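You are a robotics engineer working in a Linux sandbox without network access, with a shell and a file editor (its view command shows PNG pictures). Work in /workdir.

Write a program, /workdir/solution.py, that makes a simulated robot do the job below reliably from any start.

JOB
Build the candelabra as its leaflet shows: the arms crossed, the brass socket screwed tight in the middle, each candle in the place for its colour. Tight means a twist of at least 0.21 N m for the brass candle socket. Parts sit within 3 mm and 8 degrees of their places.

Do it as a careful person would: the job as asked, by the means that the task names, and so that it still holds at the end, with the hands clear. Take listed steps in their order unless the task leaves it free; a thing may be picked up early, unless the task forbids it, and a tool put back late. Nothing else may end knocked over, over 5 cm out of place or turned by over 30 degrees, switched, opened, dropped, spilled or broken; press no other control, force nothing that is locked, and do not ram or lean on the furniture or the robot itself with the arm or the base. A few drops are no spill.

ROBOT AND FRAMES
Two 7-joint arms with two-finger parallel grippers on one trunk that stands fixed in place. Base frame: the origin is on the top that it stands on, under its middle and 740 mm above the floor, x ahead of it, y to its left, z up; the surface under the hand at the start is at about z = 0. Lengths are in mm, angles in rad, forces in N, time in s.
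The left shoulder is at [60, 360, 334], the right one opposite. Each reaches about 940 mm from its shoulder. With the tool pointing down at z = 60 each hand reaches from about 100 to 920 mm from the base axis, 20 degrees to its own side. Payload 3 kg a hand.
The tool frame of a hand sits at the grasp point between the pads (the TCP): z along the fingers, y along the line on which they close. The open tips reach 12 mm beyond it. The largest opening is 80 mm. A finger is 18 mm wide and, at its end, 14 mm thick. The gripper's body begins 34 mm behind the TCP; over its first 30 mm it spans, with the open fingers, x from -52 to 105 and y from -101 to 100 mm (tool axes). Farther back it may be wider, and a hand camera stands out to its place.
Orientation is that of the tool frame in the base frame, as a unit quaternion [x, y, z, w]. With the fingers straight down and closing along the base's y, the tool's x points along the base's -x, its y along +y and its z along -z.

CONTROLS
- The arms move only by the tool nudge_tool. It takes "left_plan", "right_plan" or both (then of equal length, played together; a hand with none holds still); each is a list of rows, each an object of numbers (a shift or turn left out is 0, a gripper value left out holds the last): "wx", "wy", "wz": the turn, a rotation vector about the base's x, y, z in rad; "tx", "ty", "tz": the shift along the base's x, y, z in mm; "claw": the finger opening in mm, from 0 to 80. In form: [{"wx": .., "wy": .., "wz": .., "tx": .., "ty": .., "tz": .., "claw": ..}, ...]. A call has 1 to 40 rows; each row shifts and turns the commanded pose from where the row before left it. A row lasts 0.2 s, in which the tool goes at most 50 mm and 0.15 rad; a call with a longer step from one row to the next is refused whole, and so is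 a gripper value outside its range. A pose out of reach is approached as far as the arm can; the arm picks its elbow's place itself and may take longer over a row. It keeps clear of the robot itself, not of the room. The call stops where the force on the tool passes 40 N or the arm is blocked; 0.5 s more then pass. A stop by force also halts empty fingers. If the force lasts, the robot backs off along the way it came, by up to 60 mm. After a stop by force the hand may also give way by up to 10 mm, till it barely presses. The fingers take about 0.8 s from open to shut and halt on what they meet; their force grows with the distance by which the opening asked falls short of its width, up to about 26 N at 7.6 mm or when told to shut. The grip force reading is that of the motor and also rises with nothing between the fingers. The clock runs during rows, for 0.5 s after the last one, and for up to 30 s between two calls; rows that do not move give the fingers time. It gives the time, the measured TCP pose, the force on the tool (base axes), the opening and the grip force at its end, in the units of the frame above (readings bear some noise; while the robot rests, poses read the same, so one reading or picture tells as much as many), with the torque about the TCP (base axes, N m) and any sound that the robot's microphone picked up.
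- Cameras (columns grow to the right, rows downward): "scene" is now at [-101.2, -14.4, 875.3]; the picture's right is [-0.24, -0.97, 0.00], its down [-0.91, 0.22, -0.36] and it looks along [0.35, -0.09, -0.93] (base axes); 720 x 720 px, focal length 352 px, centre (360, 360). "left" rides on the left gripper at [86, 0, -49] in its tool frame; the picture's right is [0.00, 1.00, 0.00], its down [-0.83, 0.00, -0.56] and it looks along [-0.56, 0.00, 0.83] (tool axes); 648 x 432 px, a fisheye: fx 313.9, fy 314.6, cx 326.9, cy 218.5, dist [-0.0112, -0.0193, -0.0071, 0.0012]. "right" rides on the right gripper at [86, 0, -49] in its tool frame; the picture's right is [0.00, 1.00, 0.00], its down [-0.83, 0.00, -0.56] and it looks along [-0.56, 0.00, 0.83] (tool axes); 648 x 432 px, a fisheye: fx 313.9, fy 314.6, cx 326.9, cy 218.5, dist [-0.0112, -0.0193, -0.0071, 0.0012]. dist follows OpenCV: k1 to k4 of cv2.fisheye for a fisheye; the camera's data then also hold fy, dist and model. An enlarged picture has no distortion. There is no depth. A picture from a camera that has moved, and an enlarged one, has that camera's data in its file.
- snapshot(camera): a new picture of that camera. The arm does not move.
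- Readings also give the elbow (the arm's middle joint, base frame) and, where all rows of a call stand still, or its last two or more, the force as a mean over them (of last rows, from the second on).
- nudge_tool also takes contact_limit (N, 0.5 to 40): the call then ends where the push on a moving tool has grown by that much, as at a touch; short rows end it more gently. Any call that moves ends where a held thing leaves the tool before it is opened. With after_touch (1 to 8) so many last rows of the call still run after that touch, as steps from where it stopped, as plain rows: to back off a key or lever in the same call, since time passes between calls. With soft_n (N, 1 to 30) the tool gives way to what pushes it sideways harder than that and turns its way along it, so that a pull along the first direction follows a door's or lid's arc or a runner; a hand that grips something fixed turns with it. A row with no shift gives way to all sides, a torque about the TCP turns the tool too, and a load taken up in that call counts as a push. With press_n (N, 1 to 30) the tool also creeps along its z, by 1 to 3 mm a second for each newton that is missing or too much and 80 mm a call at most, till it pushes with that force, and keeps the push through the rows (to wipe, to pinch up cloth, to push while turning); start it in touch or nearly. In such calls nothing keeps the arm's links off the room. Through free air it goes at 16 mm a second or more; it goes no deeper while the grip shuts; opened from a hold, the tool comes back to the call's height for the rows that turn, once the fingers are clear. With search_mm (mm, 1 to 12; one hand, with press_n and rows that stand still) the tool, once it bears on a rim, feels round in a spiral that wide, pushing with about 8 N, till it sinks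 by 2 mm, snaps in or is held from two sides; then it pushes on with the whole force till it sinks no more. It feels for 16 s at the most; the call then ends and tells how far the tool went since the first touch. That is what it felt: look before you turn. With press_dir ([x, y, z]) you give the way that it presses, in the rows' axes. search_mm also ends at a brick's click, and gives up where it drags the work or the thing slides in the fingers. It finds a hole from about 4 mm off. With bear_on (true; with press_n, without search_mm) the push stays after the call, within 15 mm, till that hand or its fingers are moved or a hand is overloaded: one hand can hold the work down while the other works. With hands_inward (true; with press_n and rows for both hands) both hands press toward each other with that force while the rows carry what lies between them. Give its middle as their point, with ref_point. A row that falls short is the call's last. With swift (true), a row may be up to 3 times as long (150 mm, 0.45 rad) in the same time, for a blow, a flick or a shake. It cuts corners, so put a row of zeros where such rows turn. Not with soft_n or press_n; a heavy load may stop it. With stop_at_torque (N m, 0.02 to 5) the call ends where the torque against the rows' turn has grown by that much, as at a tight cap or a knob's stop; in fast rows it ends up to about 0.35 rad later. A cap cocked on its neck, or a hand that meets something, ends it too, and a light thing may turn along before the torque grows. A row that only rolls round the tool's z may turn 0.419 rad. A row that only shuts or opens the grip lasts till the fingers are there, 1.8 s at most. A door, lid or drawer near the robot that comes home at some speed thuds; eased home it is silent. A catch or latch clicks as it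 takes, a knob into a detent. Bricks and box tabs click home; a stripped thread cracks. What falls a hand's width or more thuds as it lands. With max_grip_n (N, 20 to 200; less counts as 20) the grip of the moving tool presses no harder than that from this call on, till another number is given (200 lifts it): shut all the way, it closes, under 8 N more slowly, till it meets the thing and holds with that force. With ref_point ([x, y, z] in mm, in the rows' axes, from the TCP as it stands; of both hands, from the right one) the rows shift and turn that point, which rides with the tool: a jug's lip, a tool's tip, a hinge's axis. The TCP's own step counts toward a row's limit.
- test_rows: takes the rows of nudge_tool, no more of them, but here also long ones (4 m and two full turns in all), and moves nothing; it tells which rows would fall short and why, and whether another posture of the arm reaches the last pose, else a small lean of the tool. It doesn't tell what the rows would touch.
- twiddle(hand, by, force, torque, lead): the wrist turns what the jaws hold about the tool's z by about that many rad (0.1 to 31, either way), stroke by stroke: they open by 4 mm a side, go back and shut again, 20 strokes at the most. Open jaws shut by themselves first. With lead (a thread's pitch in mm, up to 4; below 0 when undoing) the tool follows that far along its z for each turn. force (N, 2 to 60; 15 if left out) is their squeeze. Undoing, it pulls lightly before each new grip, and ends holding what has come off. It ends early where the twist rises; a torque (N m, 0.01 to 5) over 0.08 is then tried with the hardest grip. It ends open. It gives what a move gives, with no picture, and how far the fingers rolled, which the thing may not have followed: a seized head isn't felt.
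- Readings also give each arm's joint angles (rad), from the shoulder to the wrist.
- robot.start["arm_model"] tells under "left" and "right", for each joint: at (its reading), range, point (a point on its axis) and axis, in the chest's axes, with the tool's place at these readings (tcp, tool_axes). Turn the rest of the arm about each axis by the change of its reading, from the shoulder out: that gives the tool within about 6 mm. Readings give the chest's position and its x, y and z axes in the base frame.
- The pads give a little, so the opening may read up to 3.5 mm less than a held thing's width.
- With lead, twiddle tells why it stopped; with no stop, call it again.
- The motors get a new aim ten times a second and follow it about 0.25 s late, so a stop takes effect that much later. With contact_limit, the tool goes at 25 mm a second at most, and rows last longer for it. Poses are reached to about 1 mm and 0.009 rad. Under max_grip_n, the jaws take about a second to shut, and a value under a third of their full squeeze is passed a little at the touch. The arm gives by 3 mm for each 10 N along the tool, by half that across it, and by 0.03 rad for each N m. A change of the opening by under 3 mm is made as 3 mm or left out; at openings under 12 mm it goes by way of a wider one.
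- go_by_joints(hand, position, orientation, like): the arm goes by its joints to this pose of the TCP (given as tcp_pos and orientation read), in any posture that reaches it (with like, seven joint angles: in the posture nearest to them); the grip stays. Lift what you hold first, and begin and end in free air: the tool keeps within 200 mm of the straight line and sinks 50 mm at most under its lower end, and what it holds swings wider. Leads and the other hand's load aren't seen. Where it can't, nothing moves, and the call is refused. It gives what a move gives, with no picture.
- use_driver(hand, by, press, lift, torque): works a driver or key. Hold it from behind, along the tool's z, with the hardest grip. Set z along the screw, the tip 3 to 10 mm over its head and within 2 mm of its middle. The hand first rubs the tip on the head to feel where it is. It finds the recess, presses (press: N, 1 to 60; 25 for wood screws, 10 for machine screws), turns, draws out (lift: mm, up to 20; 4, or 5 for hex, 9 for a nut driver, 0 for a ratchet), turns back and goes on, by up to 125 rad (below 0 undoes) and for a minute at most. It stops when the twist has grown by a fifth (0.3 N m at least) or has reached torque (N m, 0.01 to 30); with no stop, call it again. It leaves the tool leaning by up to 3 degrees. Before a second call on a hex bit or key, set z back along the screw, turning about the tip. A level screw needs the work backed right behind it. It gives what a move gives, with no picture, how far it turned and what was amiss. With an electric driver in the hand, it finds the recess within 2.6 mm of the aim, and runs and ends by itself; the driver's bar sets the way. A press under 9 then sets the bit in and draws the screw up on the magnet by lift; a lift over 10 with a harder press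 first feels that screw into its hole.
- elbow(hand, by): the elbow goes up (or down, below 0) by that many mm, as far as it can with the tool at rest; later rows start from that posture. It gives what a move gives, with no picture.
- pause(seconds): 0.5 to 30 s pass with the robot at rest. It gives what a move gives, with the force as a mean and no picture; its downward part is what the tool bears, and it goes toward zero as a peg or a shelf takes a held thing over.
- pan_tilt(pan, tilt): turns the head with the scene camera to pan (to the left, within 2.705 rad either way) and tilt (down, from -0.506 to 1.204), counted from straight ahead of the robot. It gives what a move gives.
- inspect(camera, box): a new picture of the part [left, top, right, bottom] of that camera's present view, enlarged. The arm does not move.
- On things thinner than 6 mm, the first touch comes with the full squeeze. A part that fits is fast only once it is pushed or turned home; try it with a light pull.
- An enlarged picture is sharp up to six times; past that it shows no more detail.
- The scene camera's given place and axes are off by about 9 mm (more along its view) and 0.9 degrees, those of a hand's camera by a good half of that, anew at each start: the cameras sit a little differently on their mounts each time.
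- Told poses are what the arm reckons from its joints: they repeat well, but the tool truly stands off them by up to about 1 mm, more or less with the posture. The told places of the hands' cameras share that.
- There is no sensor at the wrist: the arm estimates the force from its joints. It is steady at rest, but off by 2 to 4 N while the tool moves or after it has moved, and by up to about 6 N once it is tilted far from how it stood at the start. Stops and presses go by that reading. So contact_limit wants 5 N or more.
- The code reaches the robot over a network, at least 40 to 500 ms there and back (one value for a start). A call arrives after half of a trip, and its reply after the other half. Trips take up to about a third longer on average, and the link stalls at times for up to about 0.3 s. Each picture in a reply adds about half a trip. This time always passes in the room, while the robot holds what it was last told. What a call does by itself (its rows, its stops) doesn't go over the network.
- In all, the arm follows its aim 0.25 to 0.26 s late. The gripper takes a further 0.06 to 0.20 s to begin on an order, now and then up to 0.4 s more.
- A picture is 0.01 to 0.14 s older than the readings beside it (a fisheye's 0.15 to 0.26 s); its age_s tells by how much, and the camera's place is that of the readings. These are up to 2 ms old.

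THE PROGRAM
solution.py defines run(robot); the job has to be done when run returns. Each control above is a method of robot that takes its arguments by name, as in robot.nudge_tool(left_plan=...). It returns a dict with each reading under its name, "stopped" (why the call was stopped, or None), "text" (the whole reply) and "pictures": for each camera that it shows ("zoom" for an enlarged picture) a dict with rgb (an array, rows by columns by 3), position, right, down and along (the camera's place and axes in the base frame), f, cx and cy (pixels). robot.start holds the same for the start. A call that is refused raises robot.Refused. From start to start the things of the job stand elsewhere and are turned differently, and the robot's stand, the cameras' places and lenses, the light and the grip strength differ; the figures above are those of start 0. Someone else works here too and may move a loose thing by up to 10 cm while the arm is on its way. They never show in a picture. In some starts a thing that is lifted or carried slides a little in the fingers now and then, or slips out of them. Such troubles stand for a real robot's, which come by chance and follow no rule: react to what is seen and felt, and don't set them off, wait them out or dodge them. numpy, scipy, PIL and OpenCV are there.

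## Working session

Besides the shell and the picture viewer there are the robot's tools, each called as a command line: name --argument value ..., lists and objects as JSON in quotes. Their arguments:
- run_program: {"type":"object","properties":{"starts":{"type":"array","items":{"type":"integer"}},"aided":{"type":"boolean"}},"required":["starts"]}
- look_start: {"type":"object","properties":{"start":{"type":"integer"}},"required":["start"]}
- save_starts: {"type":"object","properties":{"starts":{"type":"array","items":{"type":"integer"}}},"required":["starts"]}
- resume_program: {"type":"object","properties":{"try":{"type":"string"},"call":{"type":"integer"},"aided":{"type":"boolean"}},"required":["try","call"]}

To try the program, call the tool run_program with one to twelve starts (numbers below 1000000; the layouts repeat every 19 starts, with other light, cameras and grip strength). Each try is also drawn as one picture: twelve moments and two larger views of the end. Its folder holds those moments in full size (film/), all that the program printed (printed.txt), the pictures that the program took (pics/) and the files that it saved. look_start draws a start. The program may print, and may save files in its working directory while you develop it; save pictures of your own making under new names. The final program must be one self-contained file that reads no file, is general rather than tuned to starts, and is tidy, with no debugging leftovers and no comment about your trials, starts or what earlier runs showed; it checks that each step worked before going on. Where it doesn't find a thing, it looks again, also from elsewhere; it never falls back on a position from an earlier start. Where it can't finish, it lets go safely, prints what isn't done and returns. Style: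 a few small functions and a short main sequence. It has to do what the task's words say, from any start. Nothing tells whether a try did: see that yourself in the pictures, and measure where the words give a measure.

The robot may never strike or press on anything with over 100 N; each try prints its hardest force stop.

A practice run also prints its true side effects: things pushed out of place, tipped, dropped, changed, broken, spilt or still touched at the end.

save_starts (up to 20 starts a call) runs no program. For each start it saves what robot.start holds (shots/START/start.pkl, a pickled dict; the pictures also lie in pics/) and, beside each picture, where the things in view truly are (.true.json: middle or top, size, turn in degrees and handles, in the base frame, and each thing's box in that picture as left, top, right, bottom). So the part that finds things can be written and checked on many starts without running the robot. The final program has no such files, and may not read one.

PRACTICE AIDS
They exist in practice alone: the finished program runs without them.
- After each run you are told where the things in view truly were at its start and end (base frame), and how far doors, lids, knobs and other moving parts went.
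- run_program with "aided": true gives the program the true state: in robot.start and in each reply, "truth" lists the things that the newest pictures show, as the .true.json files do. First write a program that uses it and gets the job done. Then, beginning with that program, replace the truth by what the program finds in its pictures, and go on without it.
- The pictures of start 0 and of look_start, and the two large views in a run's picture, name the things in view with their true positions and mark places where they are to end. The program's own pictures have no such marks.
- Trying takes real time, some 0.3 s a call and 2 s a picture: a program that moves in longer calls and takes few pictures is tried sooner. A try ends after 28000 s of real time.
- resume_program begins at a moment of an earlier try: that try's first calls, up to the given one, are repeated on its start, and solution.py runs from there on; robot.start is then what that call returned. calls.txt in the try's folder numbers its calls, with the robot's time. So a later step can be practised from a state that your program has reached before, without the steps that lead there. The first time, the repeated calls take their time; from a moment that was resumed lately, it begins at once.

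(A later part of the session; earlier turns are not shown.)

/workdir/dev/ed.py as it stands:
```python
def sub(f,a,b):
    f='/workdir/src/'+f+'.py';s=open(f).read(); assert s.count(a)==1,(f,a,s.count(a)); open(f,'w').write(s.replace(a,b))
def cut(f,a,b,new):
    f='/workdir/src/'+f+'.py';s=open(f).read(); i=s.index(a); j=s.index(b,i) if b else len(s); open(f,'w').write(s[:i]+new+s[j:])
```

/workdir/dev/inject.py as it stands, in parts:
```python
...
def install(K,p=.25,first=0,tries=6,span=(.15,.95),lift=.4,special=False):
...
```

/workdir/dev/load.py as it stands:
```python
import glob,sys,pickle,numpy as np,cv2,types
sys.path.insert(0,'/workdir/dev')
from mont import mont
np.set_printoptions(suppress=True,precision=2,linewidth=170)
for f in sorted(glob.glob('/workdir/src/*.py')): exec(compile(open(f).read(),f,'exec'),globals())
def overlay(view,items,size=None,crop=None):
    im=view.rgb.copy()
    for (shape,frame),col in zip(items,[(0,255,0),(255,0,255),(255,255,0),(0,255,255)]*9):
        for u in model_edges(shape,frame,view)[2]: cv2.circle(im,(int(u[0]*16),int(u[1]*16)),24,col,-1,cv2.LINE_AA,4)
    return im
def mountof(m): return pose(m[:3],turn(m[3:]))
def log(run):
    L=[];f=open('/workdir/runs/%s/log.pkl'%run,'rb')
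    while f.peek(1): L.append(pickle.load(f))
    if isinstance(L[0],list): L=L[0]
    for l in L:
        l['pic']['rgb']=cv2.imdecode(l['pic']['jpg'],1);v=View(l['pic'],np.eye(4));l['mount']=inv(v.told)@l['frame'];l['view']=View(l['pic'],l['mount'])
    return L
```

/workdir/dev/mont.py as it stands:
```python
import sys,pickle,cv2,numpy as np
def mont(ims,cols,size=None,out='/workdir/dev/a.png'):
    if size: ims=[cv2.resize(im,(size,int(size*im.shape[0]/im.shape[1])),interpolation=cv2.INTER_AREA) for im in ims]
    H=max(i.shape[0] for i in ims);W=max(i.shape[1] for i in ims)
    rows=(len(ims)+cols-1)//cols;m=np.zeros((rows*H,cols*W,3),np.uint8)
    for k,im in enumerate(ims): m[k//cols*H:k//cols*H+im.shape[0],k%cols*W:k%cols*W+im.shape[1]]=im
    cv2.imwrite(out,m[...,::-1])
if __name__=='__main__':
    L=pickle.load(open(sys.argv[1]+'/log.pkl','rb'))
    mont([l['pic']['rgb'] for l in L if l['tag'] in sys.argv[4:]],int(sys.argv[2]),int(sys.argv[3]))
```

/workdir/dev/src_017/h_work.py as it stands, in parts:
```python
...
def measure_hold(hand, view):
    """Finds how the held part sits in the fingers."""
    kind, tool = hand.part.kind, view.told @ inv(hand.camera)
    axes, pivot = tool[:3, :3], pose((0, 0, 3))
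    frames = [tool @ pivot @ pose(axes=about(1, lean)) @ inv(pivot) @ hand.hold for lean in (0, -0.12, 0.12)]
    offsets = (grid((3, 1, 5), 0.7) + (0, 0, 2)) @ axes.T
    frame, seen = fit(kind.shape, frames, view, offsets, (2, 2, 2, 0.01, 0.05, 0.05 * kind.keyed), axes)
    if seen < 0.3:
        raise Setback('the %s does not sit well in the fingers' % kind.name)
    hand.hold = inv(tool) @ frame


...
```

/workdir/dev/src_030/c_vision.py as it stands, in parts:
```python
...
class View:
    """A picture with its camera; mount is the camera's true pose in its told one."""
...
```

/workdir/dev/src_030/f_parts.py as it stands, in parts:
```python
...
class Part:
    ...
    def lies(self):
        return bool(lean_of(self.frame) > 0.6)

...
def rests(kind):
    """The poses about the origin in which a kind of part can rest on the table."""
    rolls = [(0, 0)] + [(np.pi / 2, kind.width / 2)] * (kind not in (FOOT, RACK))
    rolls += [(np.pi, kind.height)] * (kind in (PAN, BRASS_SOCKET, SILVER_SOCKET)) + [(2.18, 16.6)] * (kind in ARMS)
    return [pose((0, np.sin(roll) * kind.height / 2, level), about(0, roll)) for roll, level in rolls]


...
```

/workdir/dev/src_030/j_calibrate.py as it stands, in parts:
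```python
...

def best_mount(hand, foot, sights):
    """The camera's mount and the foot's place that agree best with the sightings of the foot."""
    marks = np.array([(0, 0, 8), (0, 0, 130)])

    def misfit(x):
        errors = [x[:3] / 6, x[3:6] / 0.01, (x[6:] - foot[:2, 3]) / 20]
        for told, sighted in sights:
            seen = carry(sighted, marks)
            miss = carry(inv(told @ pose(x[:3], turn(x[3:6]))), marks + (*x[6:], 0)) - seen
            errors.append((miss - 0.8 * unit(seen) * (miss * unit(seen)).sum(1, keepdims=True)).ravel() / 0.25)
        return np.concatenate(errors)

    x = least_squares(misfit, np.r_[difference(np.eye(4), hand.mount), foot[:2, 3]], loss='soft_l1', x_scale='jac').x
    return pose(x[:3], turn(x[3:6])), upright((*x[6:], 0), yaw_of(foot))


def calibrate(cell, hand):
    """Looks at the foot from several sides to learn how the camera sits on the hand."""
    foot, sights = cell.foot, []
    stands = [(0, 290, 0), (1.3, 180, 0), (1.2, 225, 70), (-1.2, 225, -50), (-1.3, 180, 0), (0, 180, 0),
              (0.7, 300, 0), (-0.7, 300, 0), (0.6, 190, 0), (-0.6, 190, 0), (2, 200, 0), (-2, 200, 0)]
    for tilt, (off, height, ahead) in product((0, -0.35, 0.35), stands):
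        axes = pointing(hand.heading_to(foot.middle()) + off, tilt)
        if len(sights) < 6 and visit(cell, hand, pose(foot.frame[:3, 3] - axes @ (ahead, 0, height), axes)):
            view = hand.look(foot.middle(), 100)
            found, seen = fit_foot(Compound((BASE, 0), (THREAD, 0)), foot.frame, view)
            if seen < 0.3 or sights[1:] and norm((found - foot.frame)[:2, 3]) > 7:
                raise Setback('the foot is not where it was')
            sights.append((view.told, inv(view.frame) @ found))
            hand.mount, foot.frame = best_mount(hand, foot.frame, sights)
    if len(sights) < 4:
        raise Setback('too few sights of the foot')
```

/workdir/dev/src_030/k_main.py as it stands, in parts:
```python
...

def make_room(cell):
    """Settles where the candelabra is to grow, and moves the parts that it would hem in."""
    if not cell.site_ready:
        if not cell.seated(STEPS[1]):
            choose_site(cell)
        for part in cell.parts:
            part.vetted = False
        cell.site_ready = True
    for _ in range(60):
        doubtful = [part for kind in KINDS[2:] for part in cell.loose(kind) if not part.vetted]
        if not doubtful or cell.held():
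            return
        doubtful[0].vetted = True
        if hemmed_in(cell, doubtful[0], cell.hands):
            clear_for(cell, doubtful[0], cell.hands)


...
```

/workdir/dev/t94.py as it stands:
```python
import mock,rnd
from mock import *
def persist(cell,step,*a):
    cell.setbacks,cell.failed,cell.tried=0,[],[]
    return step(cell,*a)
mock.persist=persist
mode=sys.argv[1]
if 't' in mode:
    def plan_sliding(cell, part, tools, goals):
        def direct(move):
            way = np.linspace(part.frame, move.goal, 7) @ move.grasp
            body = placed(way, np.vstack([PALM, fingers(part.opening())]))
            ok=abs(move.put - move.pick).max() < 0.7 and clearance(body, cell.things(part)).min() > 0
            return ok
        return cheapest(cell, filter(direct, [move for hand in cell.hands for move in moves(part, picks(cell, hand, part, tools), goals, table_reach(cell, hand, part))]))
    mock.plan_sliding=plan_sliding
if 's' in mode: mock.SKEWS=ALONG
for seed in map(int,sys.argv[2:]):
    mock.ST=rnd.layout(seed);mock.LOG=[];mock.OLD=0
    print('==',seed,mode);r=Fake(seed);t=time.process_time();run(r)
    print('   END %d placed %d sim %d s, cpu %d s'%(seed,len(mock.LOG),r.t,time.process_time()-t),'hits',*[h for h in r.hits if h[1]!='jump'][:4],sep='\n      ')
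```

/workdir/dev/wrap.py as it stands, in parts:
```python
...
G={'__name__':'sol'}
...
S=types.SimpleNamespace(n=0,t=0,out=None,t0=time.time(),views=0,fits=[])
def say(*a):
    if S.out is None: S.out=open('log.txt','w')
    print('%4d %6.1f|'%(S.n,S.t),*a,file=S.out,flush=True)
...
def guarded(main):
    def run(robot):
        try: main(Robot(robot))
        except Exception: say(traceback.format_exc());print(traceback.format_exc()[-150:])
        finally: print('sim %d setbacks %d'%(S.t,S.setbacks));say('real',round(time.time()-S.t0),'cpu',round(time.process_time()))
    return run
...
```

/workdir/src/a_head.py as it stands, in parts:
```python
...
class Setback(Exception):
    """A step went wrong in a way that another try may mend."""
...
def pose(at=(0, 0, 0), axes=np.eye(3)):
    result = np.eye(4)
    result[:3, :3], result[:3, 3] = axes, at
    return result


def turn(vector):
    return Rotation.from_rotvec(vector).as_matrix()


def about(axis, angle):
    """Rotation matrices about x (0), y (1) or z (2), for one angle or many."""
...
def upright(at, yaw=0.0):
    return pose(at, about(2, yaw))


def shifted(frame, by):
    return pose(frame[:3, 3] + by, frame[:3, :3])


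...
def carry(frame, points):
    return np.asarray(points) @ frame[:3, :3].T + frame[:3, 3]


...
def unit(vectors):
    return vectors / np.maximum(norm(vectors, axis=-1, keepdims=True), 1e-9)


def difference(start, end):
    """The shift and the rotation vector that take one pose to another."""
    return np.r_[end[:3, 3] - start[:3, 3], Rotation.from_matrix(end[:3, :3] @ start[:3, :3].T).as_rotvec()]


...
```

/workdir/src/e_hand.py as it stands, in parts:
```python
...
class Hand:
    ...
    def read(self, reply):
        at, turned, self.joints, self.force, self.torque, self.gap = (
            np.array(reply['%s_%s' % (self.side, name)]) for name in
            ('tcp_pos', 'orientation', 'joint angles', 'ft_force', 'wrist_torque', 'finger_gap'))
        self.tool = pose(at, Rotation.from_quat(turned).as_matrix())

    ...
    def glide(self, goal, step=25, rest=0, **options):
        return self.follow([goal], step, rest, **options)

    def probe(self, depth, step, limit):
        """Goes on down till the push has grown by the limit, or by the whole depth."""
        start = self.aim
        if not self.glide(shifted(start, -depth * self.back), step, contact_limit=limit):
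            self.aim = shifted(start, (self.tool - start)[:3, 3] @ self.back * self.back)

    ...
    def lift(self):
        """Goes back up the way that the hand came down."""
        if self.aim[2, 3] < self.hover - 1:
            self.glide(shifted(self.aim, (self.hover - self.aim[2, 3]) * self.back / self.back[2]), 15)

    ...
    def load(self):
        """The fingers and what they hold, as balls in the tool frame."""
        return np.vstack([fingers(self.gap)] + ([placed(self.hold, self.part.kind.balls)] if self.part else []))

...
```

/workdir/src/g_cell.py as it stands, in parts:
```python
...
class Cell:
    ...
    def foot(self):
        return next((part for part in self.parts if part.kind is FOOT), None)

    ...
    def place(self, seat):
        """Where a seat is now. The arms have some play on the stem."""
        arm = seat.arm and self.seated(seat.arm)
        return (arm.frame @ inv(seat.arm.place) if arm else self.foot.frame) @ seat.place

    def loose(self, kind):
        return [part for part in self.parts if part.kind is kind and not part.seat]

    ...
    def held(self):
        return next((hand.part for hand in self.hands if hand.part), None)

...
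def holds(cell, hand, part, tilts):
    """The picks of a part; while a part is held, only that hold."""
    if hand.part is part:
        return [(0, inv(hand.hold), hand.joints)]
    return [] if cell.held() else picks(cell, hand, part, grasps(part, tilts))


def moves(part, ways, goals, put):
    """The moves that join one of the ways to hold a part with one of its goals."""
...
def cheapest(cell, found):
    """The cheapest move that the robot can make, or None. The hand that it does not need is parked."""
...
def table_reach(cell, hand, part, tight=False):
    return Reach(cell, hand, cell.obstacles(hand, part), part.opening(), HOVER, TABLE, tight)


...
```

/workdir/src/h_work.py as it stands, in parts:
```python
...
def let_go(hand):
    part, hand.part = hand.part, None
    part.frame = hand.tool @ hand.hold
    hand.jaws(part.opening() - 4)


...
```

```bash
cd /workdir/dev; cat > t104.py <<'E'
from load import *
import re
def solve(foot,sights):
    marks = np.array([(0, 0, 8), (0, 0, 130)])
    def misfit(x):
        errors = [x[:3] / 6, x[3:6] / 0.01, (x[6:] - foot[:2, 3]) / 20]
        for told, sighted in sights:
            seen = carry(sighted, marks)
            miss = carry(inv(told @ pose(x[:3], turn(x[3:6]))), marks + (*x[6:], 0)) - seen
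            errors.append((miss - 0.8 * unit(seen) * (miss * unit(seen)).sum(1, keepdims=True)).ravel() / 0.25)
        return np.concatenate(errors)
    r=least_squares(misfit, np.r_[np.zeros(6), foot[:2, 3]], loss='soft_l1', x_scale='jac')
    return abs(r.fun[8:]).max()*.25,abs(r.fun[:6]).max()
for d in sorted(glob.glob('/workdir/runs/02[6-9]_start*/log.pkl')+glob.glob('/workdir/runs/030_start*/log.pkl')):
    txt=open(d[:-3]+'txt').read().split('\n');f=open(d,'rb');L=[]
    end=int(next(l for l in txt if 'FILL 0' in l).split()[0])
    marks=[int(l.split()[0]) for l in txt if 'PRINT' in l and int(l.split()[0])<=end]
    sides={int(l.split()[0]):l.split('|')[1].split()[1] for l in txt if 'go_by ' in l and '|' in l}
    while f.peek(1):
        l=pickle.load(f)
        if l['pic'].get('n',0)>end: break
        if l['tag']=='fit_foot' and l['name']=='peg': L.append(l)
    groups=[];last=None;skip=False
    for l in L:
        n=l['pic']['n'];side=sides[max(k for k in sides if k<=n)]
        if skip: skip=False;last=None;continue
        if side!=last: groups.append([]);last=side
        l['pic']['rgb']=np.zeros((2,2,3),np.uint8);v=View(l['pic'],np.eye(4))
        groups[-1].append((v.told,inv(l['frame'])@l['T'],l['T'],l['seen'],n in marks))
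        if n in marks: skip=True
    out=[]
    for g in groups:
        g=[s for s in g if s[3]>.3]
        if g: out.append(('*' if g[-1][4] else '')+'%d:%.1f/%.1f'%(len(g),*np.max([solve(g[0][2],[s[:2] for s in g[:k+1]]) for k in range(len(g))],0)))
    print(d.split('/')[3][:3]+d.split('start')[1][:-8],*out,end=' | ')
E
OMP_NUM_THREADS=1 python t104.py
```

```text
0260 1:0.0/0.5 6:0.4/0.9 6:0.2/1.2 | 0261 7:0.6/0.9 6:0.5/1.8 | 02611 1:0.0/1.0 6:0.4/1.6 6:0.2/0.9 | 02613 1:0.0/1.6 6:0.3/1.9 6:0.7/1.5 | 02616 1:0.0/1.6 6:0.5/0.8 6:0.3/1.5 | 0262 1:0.0/1.8 6:0.2/1.2 6:0.5/1.8 | 0263 1:0.0/1.3 6:1.4/0.9 6:0.3/1.6 | 0264 1:0.1/0.9 6:0.4/1.3 6:0.5/2.0 | 0265 1:0.0/0.4 6:0.9/1.2 6:0.6/0.6 | 0266 1:0.0/2.7 6:0.7/1.8 6:0.3/2.7 | 0267 1:0.1/0.9 1:0.0/0.7 6:0.3/1.2 6:0.8/1.0 | 0269 1:0.0/0.6 6:0.3/1.0 6:1.3/1.0 | 0270 1:0.0/0.4 6:0.3/0.9 6:0.2/1.2 | 0271 8:301.2/107.6 6:0.4/1.8 | 027152 1:0.0/0.3 6:0.6/0.5 6:0.3/0.4 | 027153 8:300.2/108.1 6:0.5/1.3 | 027154 1:0.1/1.7 1:0.0/0.6 6:0.3/0.8 6:0.7/1.9 | 027155 1:0.1/1.4 6:0.4/1.1 6:0.6/1.0 | 027156 1:0.0/0.6 6:0.2/1.0 6:0.4/1.3 | 027157 1:0.0/2.1 6:0.6/1.2 6:0.9/2.6 | 027158 1:0.0/1.0 6:0.3/1.8 6:0.4/1.2 | 027159 1:0.0/1.1 1:0.0/1.0 6:0.2/1.6 6:0.3/1.3 | 027160 1:0.0/0.7 6:0.2/0.4 6:0.3/0.7 | 0272 1:0.0/1.7 6:0.4/1.2 6:0.4/1.8 | 028161 1:0.0/1.0 6:0.2/1.1 6:0.2/1.1 | 028162 1:0.0/1.7 *3:0.3/0.9 *3:0.3/1.1 6:0.7/1.5 6:0.2/1.6 | 028163 1:0.0/0.6 6:0.2/0.8 6:0.4/0.6 | 028164 1:0.1/1.2 1:0.0/1.0 6:0.5/1.3 6:0.5/1.7 | 028165 1:0.1/1.1 6:0.3/0.9 6:0.4/1.3 | 028166 1:0.0/0.8 6:0.4/1.5 6:0.8/1.7 | 028167 1:0.0/1.2 6:0.3/0.3 6:0.3/1.1 | 028168 1:0.0/0.8 6:0.8/1.8 6:0.6/1.0 | 028169 1:0.0/1.2 6:1.9/1.1 6:0.7/1.7 | 028170 1:0.0/1.1 6:0.7/1.7 6:0.3/1.3 | 028176 1:0.0/1.0 6:0.6/0.4 6:1.0/0.9 | 028195 1:0.0/1.4 6:0.3/1.2 6:0.7/1.5 | 029200 1:0.0/1.0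 6:0.3/0.7 6:0.9/1.0 | 029201 1:0.0/0.8 6:0.4/0.9 6:0.2/0.8 | 029202 1:0.0/0.8 6:0.2/1.0 6:0.8/1.1 | 029203 1:0.0/0.5 6:0.5/1.3 6:0.5/1.1 | 029204 1:0.0/1.2 1:0.0/0.8 6:0.4/1.3 6:0.8/1.4 | 029205 1:0.1/1.2 6:0.8/1.3 6:0.3/1.3 | 029206 1:0.0/0.3 6:0.5/0.5 6:0.2/0.8 | 029207 1:0.1/1.3 6:0.3/0.5 6:0.6/1.2 | 029208 1:0.0/1.1 6:0.3/0.9 6:0.3/1.1 | 029209 1:0.0/0.7 6:0.2/0.5 6:0.2/1.3 | 029210 2:0.1/1.6 6:0.6/1.6 6:0.8/1.0 | 029211 1:0.0/0.6 6:0.2/0.7 6:0.8/0.9 | 03020 8:298.6/118.7 6:0.5/1.2 | 03021 1:0.0/0.9 6:0.3/1.9 6:0.3/1.3 | 03022 1:0.0/0.6 6:0.4/0.8 6:0.1/0.9 | 03023 1:0.0/1.9 6:0.2/0.9 6:0.4/1.7 | 03024 1:0.0/1.5 6:0.4/2.0 6:0.8/1.6 | 03025 1:0.0/1.6 6:0.3/1.1 6:0.3/1.6 | 03026 7:0.4/1.6 6:0.2/2.7 | 03027 1:0.1/1.2 6:0.3/1.4 6:0.4/1.0 | 03028 1:0.0/0.5 6:0.2/1.1 6:0.3/0.5 | 03029 1:0.0/1.6 *3:0.3/1.5 *3:0.3/1.6 *3:0.4/1.7 *3:0.3/1.2 6:0.9/1.0 6:0.3/1.5 | 03030 1:0.0/1.0 6:0.2/1.4 6:1.2/0.9 | 03031 1:0.1/1.7 6:0.4/1.3 6:0.7/1.5 | 
```

```bash
cd /workdir/dev; python - <<'E'
from ed import *
sub('j_calibrate','''    x = least_squares(misfit, np.r_[difference(np.eye(4), hand.mount), foot[:2, 3]], loss='soft_l1', x_scale='jac').x
''','''    x = least_squares(misfit, np.r_[np.zeros(6), foot[:2, 3]], loss='soft_l1', x_scale='jac').x
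    if abs(misfit(x)).max() > 12:
        raise Setback('the sights of the foot do not agree')
''')
sub('j_calibrate','def best_mount(hand, foot, sights):','def best_mount(foot, sights):')
sub('j_calibrate','best_mount(hand, foot.frame, sights)','best_mount(foot.frame, sights)')
sub('j_calibrate','if seen < 0.3 or sights[1:] and norm((found - foot.frame)[:2, 3]) > 7:','if seen < 0.3:')
E
(OMP_NUM_THREADS=1 python mock.py 024_start122 029_start205 > o1.txt 2>&1 &); OMP_NUM_THREADS=1 timeout 280 python -u t94.py n 303 302 304 2>&1 | cut -c1-200; cat o1.txt | cut -c1-200
```

```text
== 303 n
  rehearse [ 358. -207.] -0.97 1.24
  rehearse [ 358. -207.] 0.61 2.06
  aside long bead [155. 246.] -> [230.   0.]  
  drag round bead [194. 383.] -> [334. 383.] 6.3
  aside round bead [194. 383.] -> [334. 383.]  
  aside drip pan [96. 72.] -> [510.  20.]  
  aside drip pan [ 200. -320.] -> [530. 120.]  
  aside brass socket [533. 222.] -> [530. 300.]  
  aside silver socket [ 218. -445.] -> [190. -60.]  
  stroke ('left', np.float64(-2.88), np.float64(4.5))
  aside drip pan [ 242. -518.] -> [230.  20.]  
  aside silver socket [ 459. -366.] -> [510. -40.]  
   END 303 placed 20 sim 1272 s, cpu 34 s
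      hits
== 302 n
  rehearse [333.  20.] 0.12 1.4
  rehearse [333.  20.] 1.69 1.35
  aside long bead [193. 322.] -> [450. 400.]  
  aside long arm [273. 280.] -> [210. 200.]  
  aside drip pan [216. -42.] -> [ 190. -100.]  
  aside brass socket [339. 350.] -> [310. 200.]  
  stroke ('right', np.float64(-2.62), np.float64(5.1))
   END 302 placed 20 sim 1155 s, cpu 32 s
      hits
== 304 n
  rehearse [ 176. -173.] -0.63 inf
  rehearse [ 176. -173.] 0.94 inf
  rehearse [350. 400.] 0.0 inf
  rehearse [270. 160.] 0.0 1.46
  aside foot [ 176. -173.] -> [270. 160.]  
  rehearse [270. 160.] -2.88 1.54
  rehearse [270. 160.] -1.31 2.41
  aside long arm [ 81. -61.] -> [570. -60.]  
  aside short arm [138. 214.] -> [ 450. -120.]  
  aside brass socket [164.  90.] -> [ 190. -100.]  
  aside brass collar [545. 394.] -> [570.   0.]  
  stroke ('right', np.float64(-2.88), np.float64(4.5))
   END 304 placed 20 sim 1140 s, cpu 34 s
      hits
== 024_start122
  rehearse [237. -10.] -0.53 2.24
  rehearse [237. -10.] 1.04 1.98
  aside long bead [166. 295.] -> [470. 400.]  
  aside round bead [ 7. 89.] -> [510. 220.]  
  aside short arm [249. 160.] -> [530. 320.]  
  aside drip pan [ 84. -64.] -> [ 370. -160.]  
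  aside brass socket [227. 326.] -> [450. 140.]  
  stroke ('left', np.float64(-2.88), np.float64(4.6))
   l0.4 l0.5 l0.5 l0.6 r2.8 l1.5 l0.6 l3.1 l3.7 r5.4 r5.2 r1.8 l2.3 l1.6 l0.5 r1.8 r0.6 r0.9 r0.9 l6.0
   sim 1159 s, calls 436, oracle 115, cpu 36 s
      hits
== 029_start205
  rehearse [299.  47.] 0.13 1.28
  rehearse [299.  47.] 1.7 1.34
  aside round bead [184. 417.] -> [550. 100.]  
  aside drip pan [ 142. -253.] -> [ 350. -280.]  
  aside drip pan [442.  39.] -> [570. 180.]  
  aside brass socket [471. 561.] -> [550. 320.]  
  aside silver socket [ 207. -297.] -> [ 310. -160.]  
  aside silver socket [188.  61.] -> [ 210. -120.]  
  stroke ('left', np.float64(-2.88), np.float64(4.8))
   l1.2 r3.2 r0.4 r2.4 l1.7 l0.6 l0.5 l0.8 r1.5 l3.6 l4.1 l0.6 l1.5 l2.1 l0.3 r1.7 r0.3 l2.1 l0.8 l2.3
   sim 1106 s, calls 422, oracle 110, cpu 28 s
      hits
```

```bash
cd /workdir/dev; cat >> inject.py <<'E'

def corner(K):
    """puts parts in tight spots once the site is ready"""
    import types
    g=types.SimpleNamespace(**G);rng=np.random.default_rng(K);mr0=G['make_room'];done=[]
    def put(cell,part,goals):
        found=[m for h in cell.hands for m in g.moves(part,g.holds(cell,h,part,g.TILTS),goals,g.table_reach(cell,h,part,True))]
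        m=g.cheapest(cell,found)
        if not m: return False
        hand,tool=m.hand,m.goal@m.grasp;G['take'](cell,m);G['travel'](cell,hand,m.put);hand.back=-tool[:3,2]
        hand.glide(g.shifted(tool,12*hand.back));hand.probe(13,2.5,8);g.let_go(hand);part.frame=m.goal;part.vetted=True;hand.lift()
        say('INJECT put',part.kind.name,m.goal[:3,3],'lies' if part.lies() else 'stands');return True
    def poses(kind,at,lying):
        rest=g.rests(kind)[lying];up=g.pose((0,0,8*lying))
        return [up@g.upright((*at[:2],0),y)@rest@g.pose(axes=g.about(2,s)) for y in g.HEADINGS[::2] for s in g.HEADINGS[::2][:12 if lying else 1]]
    def make_room(cell):
        mr0(cell)
        if done or cell.held(): return
        done.append(1);rack=cell.loose(g.RACK)[0]
        for _ in range(6):
            seat=g.STEPS[11+rng.integers(2)];a=rng.uniform(0,6.3);at=cell.place(seat)[:3,3]+rng.uniform(5,30)*np.array([np.cos(a),np.sin(a),0])
            if g.norm(at[:2]-cell.foot.frame[:2,3])>80 and put(cell,cell.loose(g.SILVER_SOCKET)[0],poses(g.SILVER_SOCKET,at,K%2)): break
        kind=[g.COLLAR,g.ROUND_BEAD,g.COLLAR,g.BRASS_SOCKET,g.LONG_BEAD][K%5]
        for _ in range(6):
            at=g.carry(rack.frame,(rng.uniform(-100,100),rng.choice([-1,1])*(24.5+kind.width/2),0))
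            if put(cell,cell.loose(kind)[0],poses(kind,at,0)): break
    G['make_room']=make_room
E
cat ../solution.py; cat devsol.py
```

```text
import sys,os; sys.path.insert(0,'/workdir/dev')
os.environ['OMP_NUM_THREADS']=os.environ['OPENBLAS_NUM_THREADS']='1'
import wrap,inject
wrap.S.cap=3000
inject.install(int(os.getcwd().split('start')[-1])+1000,p=.33,tries=8,span=(.05,.9),lift=.3)
run=wrap.guarded(wrap.G['run'])
import sys,os; sys.path.insert(0,'/workdir/dev')
os.environ['OMP_NUM_THREADS']=os.environ['OPENBLAS_NUM_THREADS']='1'
import wrap
wrap.S.cap=3200
run=wrap.guarded(wrap.G['run'])
```

```bash
cd /workdir/dev; cat > ../solution.py <<'E'
import sys,os; sys.path.insert(0,'/workdir/dev')
os.environ['OMP_NUM_THREADS']=os.environ['OPENBLAS_NUM_THREADS']='1'
import wrap,inject
wrap.S.cap=2800
K=int(os.getcwd().split('start')[-1])
if K>=40: inject.corner(K)
else: inject.install(K+1000,p=.33,tries=8,span=(.05,.7),lift=.4)
run=wrap.guarded(wrap.G['run'])
E
rm -rf src_031; cp -r ../src src_031
```

```text
(no output)
```

run_program --starts '[40,41,42,43,44,45,29,31,33,35]'

```text
start 40: the program ran to its end; ended at 1617 s after 1019 calls; force stops 0; side effects: none; picture: runs/031_start40/film.png
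truly, at the start (base frame, mm): candelabra foot middle [361.0, 15.0, 67.0], turned -72.0 degrees; long wooden bead middle [320.0, 259.0, 17.0], turned 73.0 degrees; long candle arm middle [220.0, 166.0, 13.0], turned -70.0 degrees; round wooden bead middle [471.0, 466.0, 13.0], turned 156.0 degrees; short candle arm middle [574.0, 236.0, 13.0], turned -101.0 degrees; drip pan middle [337.0, 183.0, 5.0], turned 59.0 degrees; drip pan middle [372.0, -367.0, 5.0], turned 177.0 degrees; silver candle socket middle [544.0, 60.0, 20.0], turned -82.0 degrees; drip pan middle [76.0, -180.0, 5.0], turned 46.0 degrees; silver candle socket middle [297.0, -170.0, 20.0], turned -38.0 degrees; drip pan middle [160.0, 1.0, 5.0], turned -96.0 degrees; silver candle socket middle [279.0, -250.0, 20.0], turned 140.0 degrees; drip pan middle [155.0, -91.0, 5.0], turned -85.0 degrees; silver candle socket middle [291.0, -304.0, 20.0], turned 171.0 degrees; red dinner candle middle [440.0, 250.0, 50.0], turned -83.0 degrees; cream dinner candle middle [429.0, 342.0, 50.0], turned -83.0 degrees
truly, at the end (base frame, mm): candelabra foot middle [362.0, 15.0, 67.0], turned -73.0 degrees; long wooden bead middle [361.0, 14.0, 47.0], turned 55.0 degrees; long candle arm middle [362.0, 15.0, 76.0], turned -72.0 degrees; round wooden bead middle [362.0, 15.0, 86.0], turned 81.0 degrees; short candle arm middle [362.0, 15.0, 111.0], turned -164.0 degrees; brass collar middle [361.0, 15.0, 114.0], turned 113.0 degrees; drip pan middle [297.0, -4.0, 112.0], turned -179.0 degrees; drip pan middle [362.0, 15.0, 124.0], turned -94.0 degrees; silver candle socket middle [297.0, -5.0, 131.0], turned 151.0 degrees; drip pan middle [427.0, 35.0, 112.0], turned -148.0 degrees; silver candle socket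 middle [392.0, -80.0, 96.0], turned 9.0 degrees; drip pan middle [392.0, -81.0, 77.0], turned -159.0 degrees; silver candle socket middle [331.0, 111.0, 96.0], turned 158.0 degrees; drip pan middle [332.0, 111.0, 77.0], turned 8.0 degrees; silver candle socket middle [427.0, 34.0, 131.0], turned -83.0 degrees; red dinner candle middle [361.0, 15.0, 186.0], turned -134.0 degrees
sim 1616 setbacks 4

start 41: the program ran to its end; ended at 1864 s after 1144 calls; force stops 0; side effects: none; picture: runs/031_start41/film.png
truly, at the start (base frame, mm): candelabra foot middle [220.0, 60.0, 67.0], turned 41.0 degrees; long wooden bead middle [568.0, 483.0, 17.0], turned -45.0 degrees; long candle arm middle [167.0, 333.0, 13.0], turned -100.0 degrees; round wooden bead middle [623.0, 391.0, 13.0], turned 2.0 degrees; short candle arm middle [288.0, 239.0, 13.0], turned 57.0 degrees; brass collar middle [374.0, 447.0, 6.0], turned 157.0 degrees; drip pan middle [336.0, -378.0, 5.0], turned 172.0 degrees; drip pan middle [348.0, -37.0, 5.0], turned 154.0 degrees; silver candle socket middle [423.0, 8.0, 20.0], turned -30.0 degrees; drip pan middle [518.0, 63.0, 5.0], turned -38.0 degrees; silver candle socket middle [363.0, -218.0, 20.0], turned 36.0 degrees; drip pan middle [147.0, -100.0, 5.0], turned 179.0 degrees; silver candle socket middle [213.0, -297.0, 20.0], turned 75.0 degrees; drip pan middle [109.0, -233.0, 5.0], turned -85.0 degrees; silver candle socket middle [460.0, -253.0, 20.0], turned -161.0 degrees; red dinner candle middle [459.0, 307.0, 50.0], turned -88.0 degrees
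truly, at the end (base frame, mm): candelabra foot middle [220.0, 61.0, 67.0], turned 40.0 degrees; long wooden bead middle [220.0, 61.0, 47.0], turned -125.0 degrees; long candle arm middle [220.0, 61.0, 76.0], turned -51.0 degrees; round wooden bead middle [221.0, 61.0, 86.0], turned -80.0 degrees; short candle arm middle [220.0, 61.0, 111.0], turned 42.0 degrees; drip pan middle [271.0, 106.0, 112.0], turned 124.0 degrees; drip pan middle [220.0, 61.0, 124.0], turned 177.0 degrees; silver candle socket middle [157.0, 139.0, 96.0], turned 101.0 degrees; drip pan middle [157.0, 139.0, 77.0], turned -176.0 degrees; silver candle socket middle [170.0, 15.0, 131.0], turned -12.0 degrees; drip pan middle [170.0, 15.0, 112.0], turned -110.0 degrees; silver candle socket middle [284.0, -21.0, 13.0], turned 150.0 degrees; drip pan middle [283.0, -16.0, 77.0], turned -144.0 degrees; silver candle socket middle [284.0, -16.0, 96.0], turned -50.0 degrees; red dinner candle middle [459.0, 307.0, 50.0], turned -88.0 degrees; cream dinner candle middle [456.0, 398.0, 50.0], turned -88.0 degrees
Not done (gave up after twelve tries): silver socket, red candle, cream candle, cream candle, orange candle, o
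sim 1863 setbacks 15

start 42: the program ran to its end; ended at 2043 s after 1346 calls; force stops 0; side effects: none; picture: runs/031_start42/film.png
truly, at the start (base frame, mm): candelabra foot middle [546.0, -77.0, 67.0], turned 93.0 degrees; long wooden bead middle [566.0, 175.0, 17.0], turned -135.0 degrees; long candle arm middle [173.0, 4.0, 13.0], turned -83.0 degrees; round wooden bead middle [200.0, -154.0, 13.0], turned -93.0 degrees; short candle arm middle [320.0, 298.0, 13.0], turned 99.0 degrees; brass collar middle [393.0, 304.0, 6.0], turned 145.0 degrees; drip pan middle [263.0, -22.0, 5.0], turned 30.0 degrees; drip pan middle [281.0, -383.0, 5.0], turned 166.0 degrees; silver candle socket middle [279.0, -118.0, 20.0], turned -169.0 degrees; drip pan middle [204.0, -549.0, 5.0], turned 16.0 degrees; silver candle socket middle [324.0, -308.0, 20.0], turned -177.0 degrees; drip pan middle [408.0, -172.0, 5.0], turned 102.0 degrees; silver candle socket middle [438.0, -377.0, 20.0], turned 24.0 degrees; drip pan middle [396.0, -444.0, 5.0], turned 119.0 degrees; silver candle socket middle [294.0, -517.0, 20.0], turned 74.0 degrees; red dinner candle middle [411.0, 82.0, 50.0], turned -108.0 degrees
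truly, at the end (base frame, mm): candelabra foot middle [469.0, 401.0, 67.0], turned 92.0 degrees; long wooden bead middle [469.0, 401.0, 47.0], turned -104.0 degrees; long candle arm middle [469.0, 401.0, 76.0], turned -90.0 degrees; round wooden bead middle [468.0, 401.0, 86.0], turned -61.0 degrees; short candle arm middle [469.0, 401.0, 111.0], turned -179.0 degrees; drip pan middle [469.0, 501.0, 77.0], turned 59.0 degrees; drip pan middle [401.0, 399.0, 112.0], turned 167.0 degrees; silver candle socket middle [469.0, 501.0, 96.0], turned -154.0 degrees; drip pan middle [469.0, 301.0, 77.0], turned -135.0 degrees; silver candle socket middle [468.0, 301.0, 96.0], turned -56.0 degrees; drip pan middle [469.0, 401.0, 124.0], turned 161.0 degrees; silver candle socket middle [401.0, 400.0, 131.0], turned 144.0 degrees; drip pan middle [537.0, 402.0, 112.0], turned -134.0 degrees; silver candle socket middle [466.0, 292.0, 20.0], turned 43.0 degrees; red dinner candle middle [413.0, 81.0, 50.0], turned -109.0 degrees; cream dinner candle middle [442.0, 168.0, 50.0], turned -109.0 degrees
Not done (gave up after twelve tries): silver socket, red candle, cream candle, cream candle, orange candle, o
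sim 2042 setbacks 12

start 43: the program ran to its end; ended at 1765 s after 1187 calls; force stops 0; side effects: none; picture: runs/031_start43/film.png
truly, at the start (base frame, mm): candelabra foot middle [310.0, -223.0, 67.0], turned 175.0 degrees; long wooden bead middle [397.0, -42.0, 17.0], turned -47.0 degrees; long candle arm middle [204.0, 241.0, 13.0], turned 68.0 degrees; round wooden bead middle [287.0, 18.0, 13.0], turned 27.0 degrees; short candle arm middle [335.0, 203.0, 13.0], turned -89.0 degrees; brass collar middle [536.0, 255.0, 6.0], turned -158.0 degrees; drip pan middle [204.0, 23.0, 5.0], turned 132.0 degrees; drip pan middle [338.0, -337.0, 5.0], turned -38.0 degrees; silver candle socket middle [191.0, -224.0, 20.0], turned 36.0 degrees; drip pan middle [316.0, -493.0, 5.0], turned 88.0 degrees; silver candle socket middle [439.0, -282.0, 20.0], turned 134.0 degrees; drip pan middle [497.0, -77.0, 5.0], turned -148.0 degrees; silver candle socket middle [466.0, -368.0, 20.0], turned -91.0 degrees; drip pan middle [222.0, -62.0, 5.0], turned 103.0 degrees; silver candle socket middle [347.0, -564.0, 20.0], turned 95.0 degrees; red dinner candle middle [464.0, 109.0, 50.0], turned -82.0 degrees
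truly, at the end (base frame, mm): candelabra foot middle [310.0, -224.0, 67.0], turned 175.0 degrees; long wooden bead middle [310.0, -223.0, 47.0], turned -96.0 degrees; long candle arm middle [310.0, -224.0, 76.0], turned -95.0 degrees; round wooden bead middle [310.0, -224.0, 86.0], turned 6.0 degrees; short candle arm middle [310.0, -224.0, 111.0], turned 175.0 degrees; brass collar middle [310.0, -224.0, 114.0], turned 106.0 degrees; drip pan middle [301.0, -323.0, 77.0], turned 33.0 degrees; drip pan middle [378.0, -229.0, 112.0], turned 77.0 degrees; silver candle socket middle [319.0, -124.0, 96.0], turned 93.0 degrees; drip pan middle [242.0, -218.0, 112.0], turned -156.0 degrees; silver candle socket middle [302.0, -324.0, 96.0], turned 84.0 degrees; drip pan middle [310.0, -223.0, 124.0], turned -140.0 degrees; silver candle socket middle [243.0, -218.0, 131.0], turned -97.0 degrees; drip pan middle [318.0, -124.0, 77.0], turned 84.0 degrees; silver candle socket middle [378.0, -229.0, 131.0], turned 170.0 degrees; red dinner candle middle [310.0, -223.0, 186.0], turned -96.0 degrees
sim 1765 setbacks 5

start 44: the program ran to its end; ended at 2660 s after 1832 calls; force stops 0; side effects: none; picture: runs/031_start44/film.png
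truly, at the start (base frame, mm): candelabra foot middle [269.0, -85.0, 67.0], turned 73.0 degrees; long wooden bead middle [242.0, 87.0, 17.0], turned -32.0 degrees; long candle arm middle [190.0, 231.0, 13.0], turned -175.0 degrees; round wooden bead middle [610.0, 111.0, 13.0], turned 123.0 degrees; short candle arm middle [540.0, -131.0, 13.0], turned 35.0 degrees; brass collar middle [464.0, 332.0, 6.0], turned 45.0 degrees; drip pan middle [339.0, -196.0, 5.0], turned 179.0 degrees; drip pan middle [263.0, -366.0, 5.0], turned -129.0 degrees; silver candle socket middle [392.0, -56.0, 20.0], turned 21.0 degrees; drip pan middle [174.0, -251.0, 5.0], turned -174.0 degrees; silver candle socket middle [410.0, -411.0, 20.0], turned -6.0 degrees; drip pan middle [339.0, -491.0, 5.0], turned 20.0 degrees; silver candle socket middle [440.0, -474.0, 20.0], turned 134.0 degrees; drip pan middle [309.0, -270.0, 5.0], turned 35.0 degrees; silver candle socket middle [332.0, -636.0, 20.0], turned 59.0 degrees; red dinner candle middle [450.0, 150.0, 50.0], turned -90.0 degrees
truly, at the end (base frame, mm): candelabra foot middle [269.0, -84.0, 67.0], turned 73.0 degrees; long wooden bead middle [270.0, -84.0, 47.0], turned -78.0 degrees; long candle arm middle [270.0, -84.0, 76.0], turned -109.0 degrees; round wooden bead middle [269.0, -84.0, 86.0], turned 42.0 degrees; short candle arm middle [269.0, -84.0, 111.0], turned -17.0 degrees; drip pan middle [237.0, -178.0, 77.0], turned 144.0 degrees; drip pan middle [335.0, -104.0, 112.0], turned 109.0 degrees; silver candle socket middle [236.0, -178.0, 96.0], turned -59.0 degrees; drip pan middle [204.0, -63.0, 112.0], turned 20.0 degrees; silver candle socket middle [241.0, -165.0, 20.0], turned 115.0 degrees; drip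 pan middle [270.0, -84.0, 124.0], turned 16.0 degrees; silver candle socket middle [303.0, 11.0, 96.0], turned 174.0 degrees; drip pan middle [303.0, 10.0, 77.0], turned 21.0 degrees; silver candle socket middle [204.0, -64.0, 131.0], turned 119.0 degrees; red dinner candle middle [441.0, 135.0, 50.0], turned -94.0 degrees; cream dinner candle middle [447.0, 227.0, 50.0], turned -93.0 degrees
Not done (gave up after twelve tries): silver socket, red candle, cream candle, cream candle, orange candle, o
sim 2659 setbacks 15

start 45: the program ran to its end; ended at 1380 s after 972 calls; force stops 0; side effects: none; picture: runs/031_start45/film.png
truly, at the start (base frame, mm): candelabra foot middle [365.0, 103.0, 67.0], turned 117.0 degrees; long wooden bead middle [399.0, -33.0, 17.0], turned 132.0 degrees; long candle arm middle [56.0, 178.0, 13.0], turned 138.0 degrees; round wooden bead middle [415.0, 500.0, 13.0], turned 94.0 degrees; short candle arm middle [243.0, 331.0, 13.0], turned -96.0 degrees; brass collar middle [485.0, 72.0, 6.0], turned -79.0 degrees; drip pan middle [123.0, -80.0, 5.0], turned -88.0 degrees; drip pan middle [413.0, -370.0, 5.0], turned -53.0 degrees; silver candle socket middle [475.0, -11.0, 20.0], turned -84.0 degrees; drip pan middle [150.0, -260.0, 5.0], turned 100.0 degrees; silver candle socket middle [321.0, -141.0, 20.0], turned 19.0 degrees; drip pan middle [314.0, -412.0, 5.0], turned 6.0 degrees; silver candle socket middle [332.0, -235.0, 20.0], turned -146.0 degrees; drip pan middle [266.0, -47.0, 5.0], turned -70.0 degrees; silver candle socket middle [338.0, -321.0, 20.0], turned 105.0 degrees; red dinner candle middle [500.0, 339.0, 50.0], turned -92.0 degrees
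truly, at the end (base frame, mm): candelabra foot middle [366.0, 102.0, 67.0], turned 117.0 degrees; long candle arm middle [366.0, 102.0, 76.0], turned -155.0 degrees; round wooden bead middle [365.0, 102.0, 86.0], turned 83.0 degrees; short candle arm middle [365.0, 102.0, 111.0], turned 116.0 degrees; brass collar middle [366.0, 103.0, 114.0], turned -118.0 degrees; drip pan middle [395.0, 41.0, 112.0], turned 72.0 degrees; drip pan middle [275.0, 59.0, 77.0], turned -27.0 degrees; silver candle socket middle [336.0, 164.0, 131.0], turned -87.0 degrees; drip pan middle [456.0, 145.0, 77.0], turned 110.0 degrees; silver candle socket middle [456.0, 145.0, 96.0], turned 15.0 degrees; drip pan middle [336.0, 164.0, 112.0], turned -44.0 degrees; silver candle socket middle [275.0, 59.0, 96.0], turned -77.0 degrees; drip pan middle [366.0, 103.0, 124.0], turned -34.0 degrees; silver candle socket middle [394.0, 41.0, 131.0], turned 157.0 degrees; red dinner candle middle [365.0, 102.0, 186.0], turned -172.0 degrees; cream dinner candle middle [335.0, 164.0, 174.0], turned 175.0 degrees
sim 1379 setbacks 3

start 29: the program ran to its end; ended at 2341 s after 1825 calls; force stops 0; side effects: none; picture: runs/031_start29/film.png
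truly, at the start (base frame, mm): candelabra foot middle [196.0, -193.0, 67.0], turned 143.0 degrees; long wooden bead middle [232.0, -58.0, 17.0], turned -106.0 degrees; long candle arm middle [255.0, 130.0, 13.0], turned -90.0 degrees; round wooden bead middle [481.0, -185.0, 13.0], turned -56.0 degrees; short candle arm middle [333.0, 88.0, 13.0], turned -63.0 degrees; brass collar middle [356.0, 287.0, 6.0], turned -176.0 degrees; drip pan middle [147.0, -40.0, 5.0], turned 32.0 degrees; drip pan middle [384.0, -580.0, 5.0], turned -179.0 degrees; silver candle socket middle [453.0, -85.0, 20.0], turned -113.0 degrees; silver candle socket middle [320.0, -213.0, 20.0], turned -158.0 degrees; drip pan middle [390.0, -280.0, 5.0], turned -90.0 degrees; silver candle socket middle [265.0, -413.0, 20.0], turned -157.0 degrees; drip pan middle [408.0, -175.0, 5.0], turned 170.0 degrees; silver candle socket middle [441.0, -491.0, 20.0], turned 79.0 degrees; red dinner candle middle [450.0, 114.0, 50.0], turned -85.0 degrees; cream dinner candle middle [443.0, 205.0, 50.0], turned -85.0 degrees
truly, at the end (base frame, mm): candelabra foot middle [269.0, -139.0, 67.0], turned 165.0 degrees; long wooden bead middle [269.0, -139.0, 47.0], turned -106.0 degrees; long candle arm middle [269.0, -139.0, 76.0], turned 164.0 degrees; round wooden bead middle [269.0, -139.0, 86.0], turned -28.0 degrees; short candle arm middle [269.0, -139.0, 111.0], turned -107.0 degrees; brass collar middle [269.0, -139.0, 114.0], turned 167.0 degrees; drip pan middle [173.0, -111.0, 77.0], turned -165.0 degrees; drip pan middle [365.0, -166.0, 77.0], turned -70.0 degrees; silver candle socket middle [173.0, -111.0, 96.0], turned -153.0 degrees; drip pan middle [249.0, -204.0, 112.0], turned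 89.0 degrees; silver candle socket middle [366.0, -166.0, 96.0], turned 173.0 degrees; drip pan middle [270.0, -139.0, 124.0], turned -123.0 degrees; silver candle socket middle [249.0, -204.0, 131.0], turned -129.0 degrees; drip pan middle [290.0, -73.0, 112.0], turned 169.0 degrees; silver candle socket middle [289.0, -74.0, 131.0], turned 138.0 degrees; red dinner candle middle [269.0, -139.0, 186.0], turned -92.0 degrees
sim 2341 setbacks 13

start 31: the program ran to its end; ended at 2072 s after 1574 calls; force stops 0; side effects: none; picture: runs/031_start31/film.png
truly, at the start (base frame, mm): candelabra foot middle [230.0, -44.0, 67.0], turned 144.0 degrees; long wooden bead middle [299.0, -254.0, 17.0], turned 110.0 degrees; long candle arm middle [331.0, 222.0, 13.0], turned -87.0 degrees; round wooden bead middle [606.0, -9.0, 13.0], turned -85.0 degrees; short candle arm middle [151.0, 165.0, 13.0], turned -46.0 degrees; brass collar middle [423.0, -8.0, 6.0], turned 18.0 degrees; drip pan middle [283.0, -324.0, 5.0], turned -112.0 degrees; drip pan middle [274.0, -492.0, 5.0], turned 34.0 degrees; silver candle socket middle [425.0, -104.0, 20.0], turned -168.0 degrees; silver candle socket middle [204.0, -319.0, 20.0], turned 160.0 degrees; drip pan middle [371.0, -491.0, 5.0], turned 23.0 degrees; silver candle socket middle [378.0, -385.0, 20.0], turned 93.0 degrees; drip pan middle [387.0, -190.0, 5.0], turned 59.0 degrees; silver candle socket middle [426.0, -404.0, 20.0], turned -154.0 degrees; red dinner candle middle [407.0, 162.0, 50.0], turned -87.0 degrees; cream dinner candle middle [402.0, 254.0, 50.0], turned -87.0 degrees
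truly, at the end (base frame, mm): candelabra foot middle [231.0, -43.0, 67.0], turned 144.0 degrees; long wooden bead middle [231.0, -43.0, 47.0], turned -178.0 degrees; long candle arm middle [231.0, -43.0, 76.0], turned -126.0 degrees; round wooden bead middle [231.0, -43.0, 86.0], turned 61.0 degrees; short candle arm middle [231.0, -43.0, 111.0], turned 143.0 degrees; brass collar middle [230.0, -43.0, 114.0], turned 31.0 degrees; drip pan middle [290.0, 38.0, 77.0], turned -44.0 degrees; drip pan middle [286.0, -83.0, 112.0], turned -79.0 degrees; silver candle socket middle [290.0, 38.0, 96.0], turned -115.0 degrees; drip pan middle [172.0, -124.0, 77.0], turned 29.0 degrees; silver candle socket middle [171.0, -124.0, 96.0], turned 154.0 degrees; drip pan middle [177.0, -2.0, 112.0], turned 151.0 degrees; silver candle socket middle [285.0, -84.0, 131.0], turned 58.0 degrees; drip pan middle [231.0, -43.0, 124.0], turned 67.0 degrees; silver candle socket middle [177.0, -2.0, 131.0], turned -41.0 degrees; red dinner candle middle [230.0, -43.0, 186.0], turned -79.0 degrees
sim 2071 setbacks 9

start 33: the program ran to its end; ended at 1401 s after 1112 calls; force stops 0; side effects: none; picture: runs/031_start33/film.png
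truly, at the start (base frame, mm): candelabra foot middle [373.0, -104.0, 67.0], turned 169.0 degrees; long wooden bead middle [347.0, 195.0, 17.0], turned -85.0 degrees; long candle arm middle [293.0, 181.0, 13.0], turned -85.0 degrees; round wooden bead middle [113.0, -178.0, 13.0], turned 16.0 degrees; short candle arm middle [37.0, 143.0, 13.0], turned 30.0 degrees; brass collar middle [237.0, 91.0, 6.0], turned -13.0 degrees; drip pan middle [257.0, -87.0, 5.0], turned -178.0 degrees; drip pan middle [291.0, -296.0, 5.0], turned 123.0 degrees; silver candle socket middle [362.0, -298.0, 20.0], turned -126.0 degrees; silver candle socket middle [355.0, -208.0, 20.0], turned 142.0 degrees; drip pan middle [430.0, -608.0, 5.0], turned 129.0 degrees; silver candle socket middle [454.0, -326.0, 20.0], turned 29.0 degrees; drip pan middle [249.0, -200.0, 5.0], turned -68.0 degrees; silver candle socket middle [397.0, -444.0, 20.0], turned 177.0 degrees; red dinner candle middle [436.0, 149.0, 50.0], turned -73.0 degrees; cream dinner candle middle [410.0, 237.0, 50.0], turned -73.0 degrees
truly, at the end (base frame, mm): candelabra foot middle [374.0, -104.0, 67.0], turned 169.0 degrees; long wooden bead middle [374.0, -104.0, 47.0], turned -65.0 degrees; long candle arm middle [374.0, -104.0, 76.0], turned 170.0 degrees; round wooden bead middle [374.0, -104.0, 86.0], turned 108.0 degrees; short candle arm middle [374.0, -104.0, 111.0], turned 78.0 degrees; brass collar middle [374.0, -103.0, 114.0], turned -12.0 degrees; drip pan middle [374.0, -103.0, 124.0], turned -147.0 degrees; drip pan middle [275.0, -86.0, 77.0], turned 142.0 degrees; silver candle socket middle [275.0, -86.0, 96.0], turned -45.0 degrees; drip pan middle [360.0, -170.0, 112.0], turned 124.0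 degrees; silver candle socket middle [359.0, -170.0, 131.0], turned 71.0 degrees; drip pan middle [472.0, -122.0, 77.0], turned -121.0 degrees; silver candle socket middle [472.0, -122.0, 96.0], turned 139.0 degrees; drip pan middle [388.0, -37.0, 112.0], turned -50.0 degrees; silver candle socket middle [388.0, -37.0, 131.0], turned -121.0 degrees; red dinner candle middle [373.0, -104.0, 186.0], turned -133.0 degrees
sim 1400 setbacks 7

start 35: the program ran to its end; ended at 1969 s after 1496 calls; force stops 1, the hardest at 40 N; side effects: none; picture: runs/031_start35/film.png
truly, at the start (base frame, mm): candelabra foot middle [231.0, 9.0, 67.0], turned 124.0 degrees; long wooden bead middle [285.0, 154.0, 17.0], turned -66.0 degrees; long candle arm middle [485.0, 61.0, 13.0], turned -158.0 degrees; round wooden bead middle [233.0, 153.0, 13.0], turned -8.0 degrees; short candle arm middle [358.0, 308.0, 13.0], turned -92.0 degrees; brass collar middle [210.0, 306.0, 6.0], turned -156.0 degrees; drip pan middle [308.0, -166.0, 5.0], turned -35.0 degrees; drip pan middle [168.0, -206.0, 5.0], turned -52.0 degrees; silver candle socket middle [542.0, -48.0, 20.0], turned 89.0 degrees; drip pan middle [336.0, -502.0, 5.0], turned -37.0 degrees; silver candle socket middle [397.0, -253.0, 20.0], turned 41.0 degrees; drip pan middle [409.0, -67.0, 5.0], turned -18.0 degrees; silver candle socket middle [413.0, -317.0, 20.0], turned -122.0 degrees; drip pan middle [224.0, -409.0, 5.0], turned 51.0 degrees; silver candle socket middle [464.0, -409.0, 20.0], turned 6.0 degrees; red dinner candle middle [450.0, 250.0, 50.0], turned -90.0 degrees
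truly, at the end (base frame, mm): candelabra foot middle [232.0, 9.0, 67.0], turned 124.0 degrees; long wooden bead middle [232.0, 8.0, 47.0], turned -11.0 degrees; long candle arm middle [232.0, 9.0, 76.0], turned -57.0 degrees; round wooden bead middle [232.0, 9.0, 86.0], turned -66.0 degrees; short candle arm middle [232.0, 8.0, 111.0], turned 34.0 degrees; brass collar middle [232.0, 8.0, 114.0], turned 114.0 degrees; drip pan middle [286.0, -75.0, 77.0], turned -47.0 degrees; drip pan middle [175.0, -29.0, 112.0], turned 56.0 degrees; silver candle socket middle [178.0, 92.0, 96.0], turned -57.0 degrees; drip pan middle [233.0, 9.0, 124.0], turned 9.0 degrees; silver candle socket middle [289.0, 46.0, 131.0], turned -34.0 degrees; drip pan middle [177.0, 92.0, 77.0], turned 105.0 degrees; silver candle socket middle [175.0, -29.0, 131.0], turned -75.0 degrees; drip pan middle [289.0, 46.0, 112.0], turned -9.0 degrees; silver candle socket middle [287.0, -75.0, 96.0], turned 113.0 degrees; red dinner candle middle [232.0, 8.0, 186.0], turned -156.0 degrees
Not done (gave up): cream candle, orange candle, orange candle
sim 1968 setbacks 19
```

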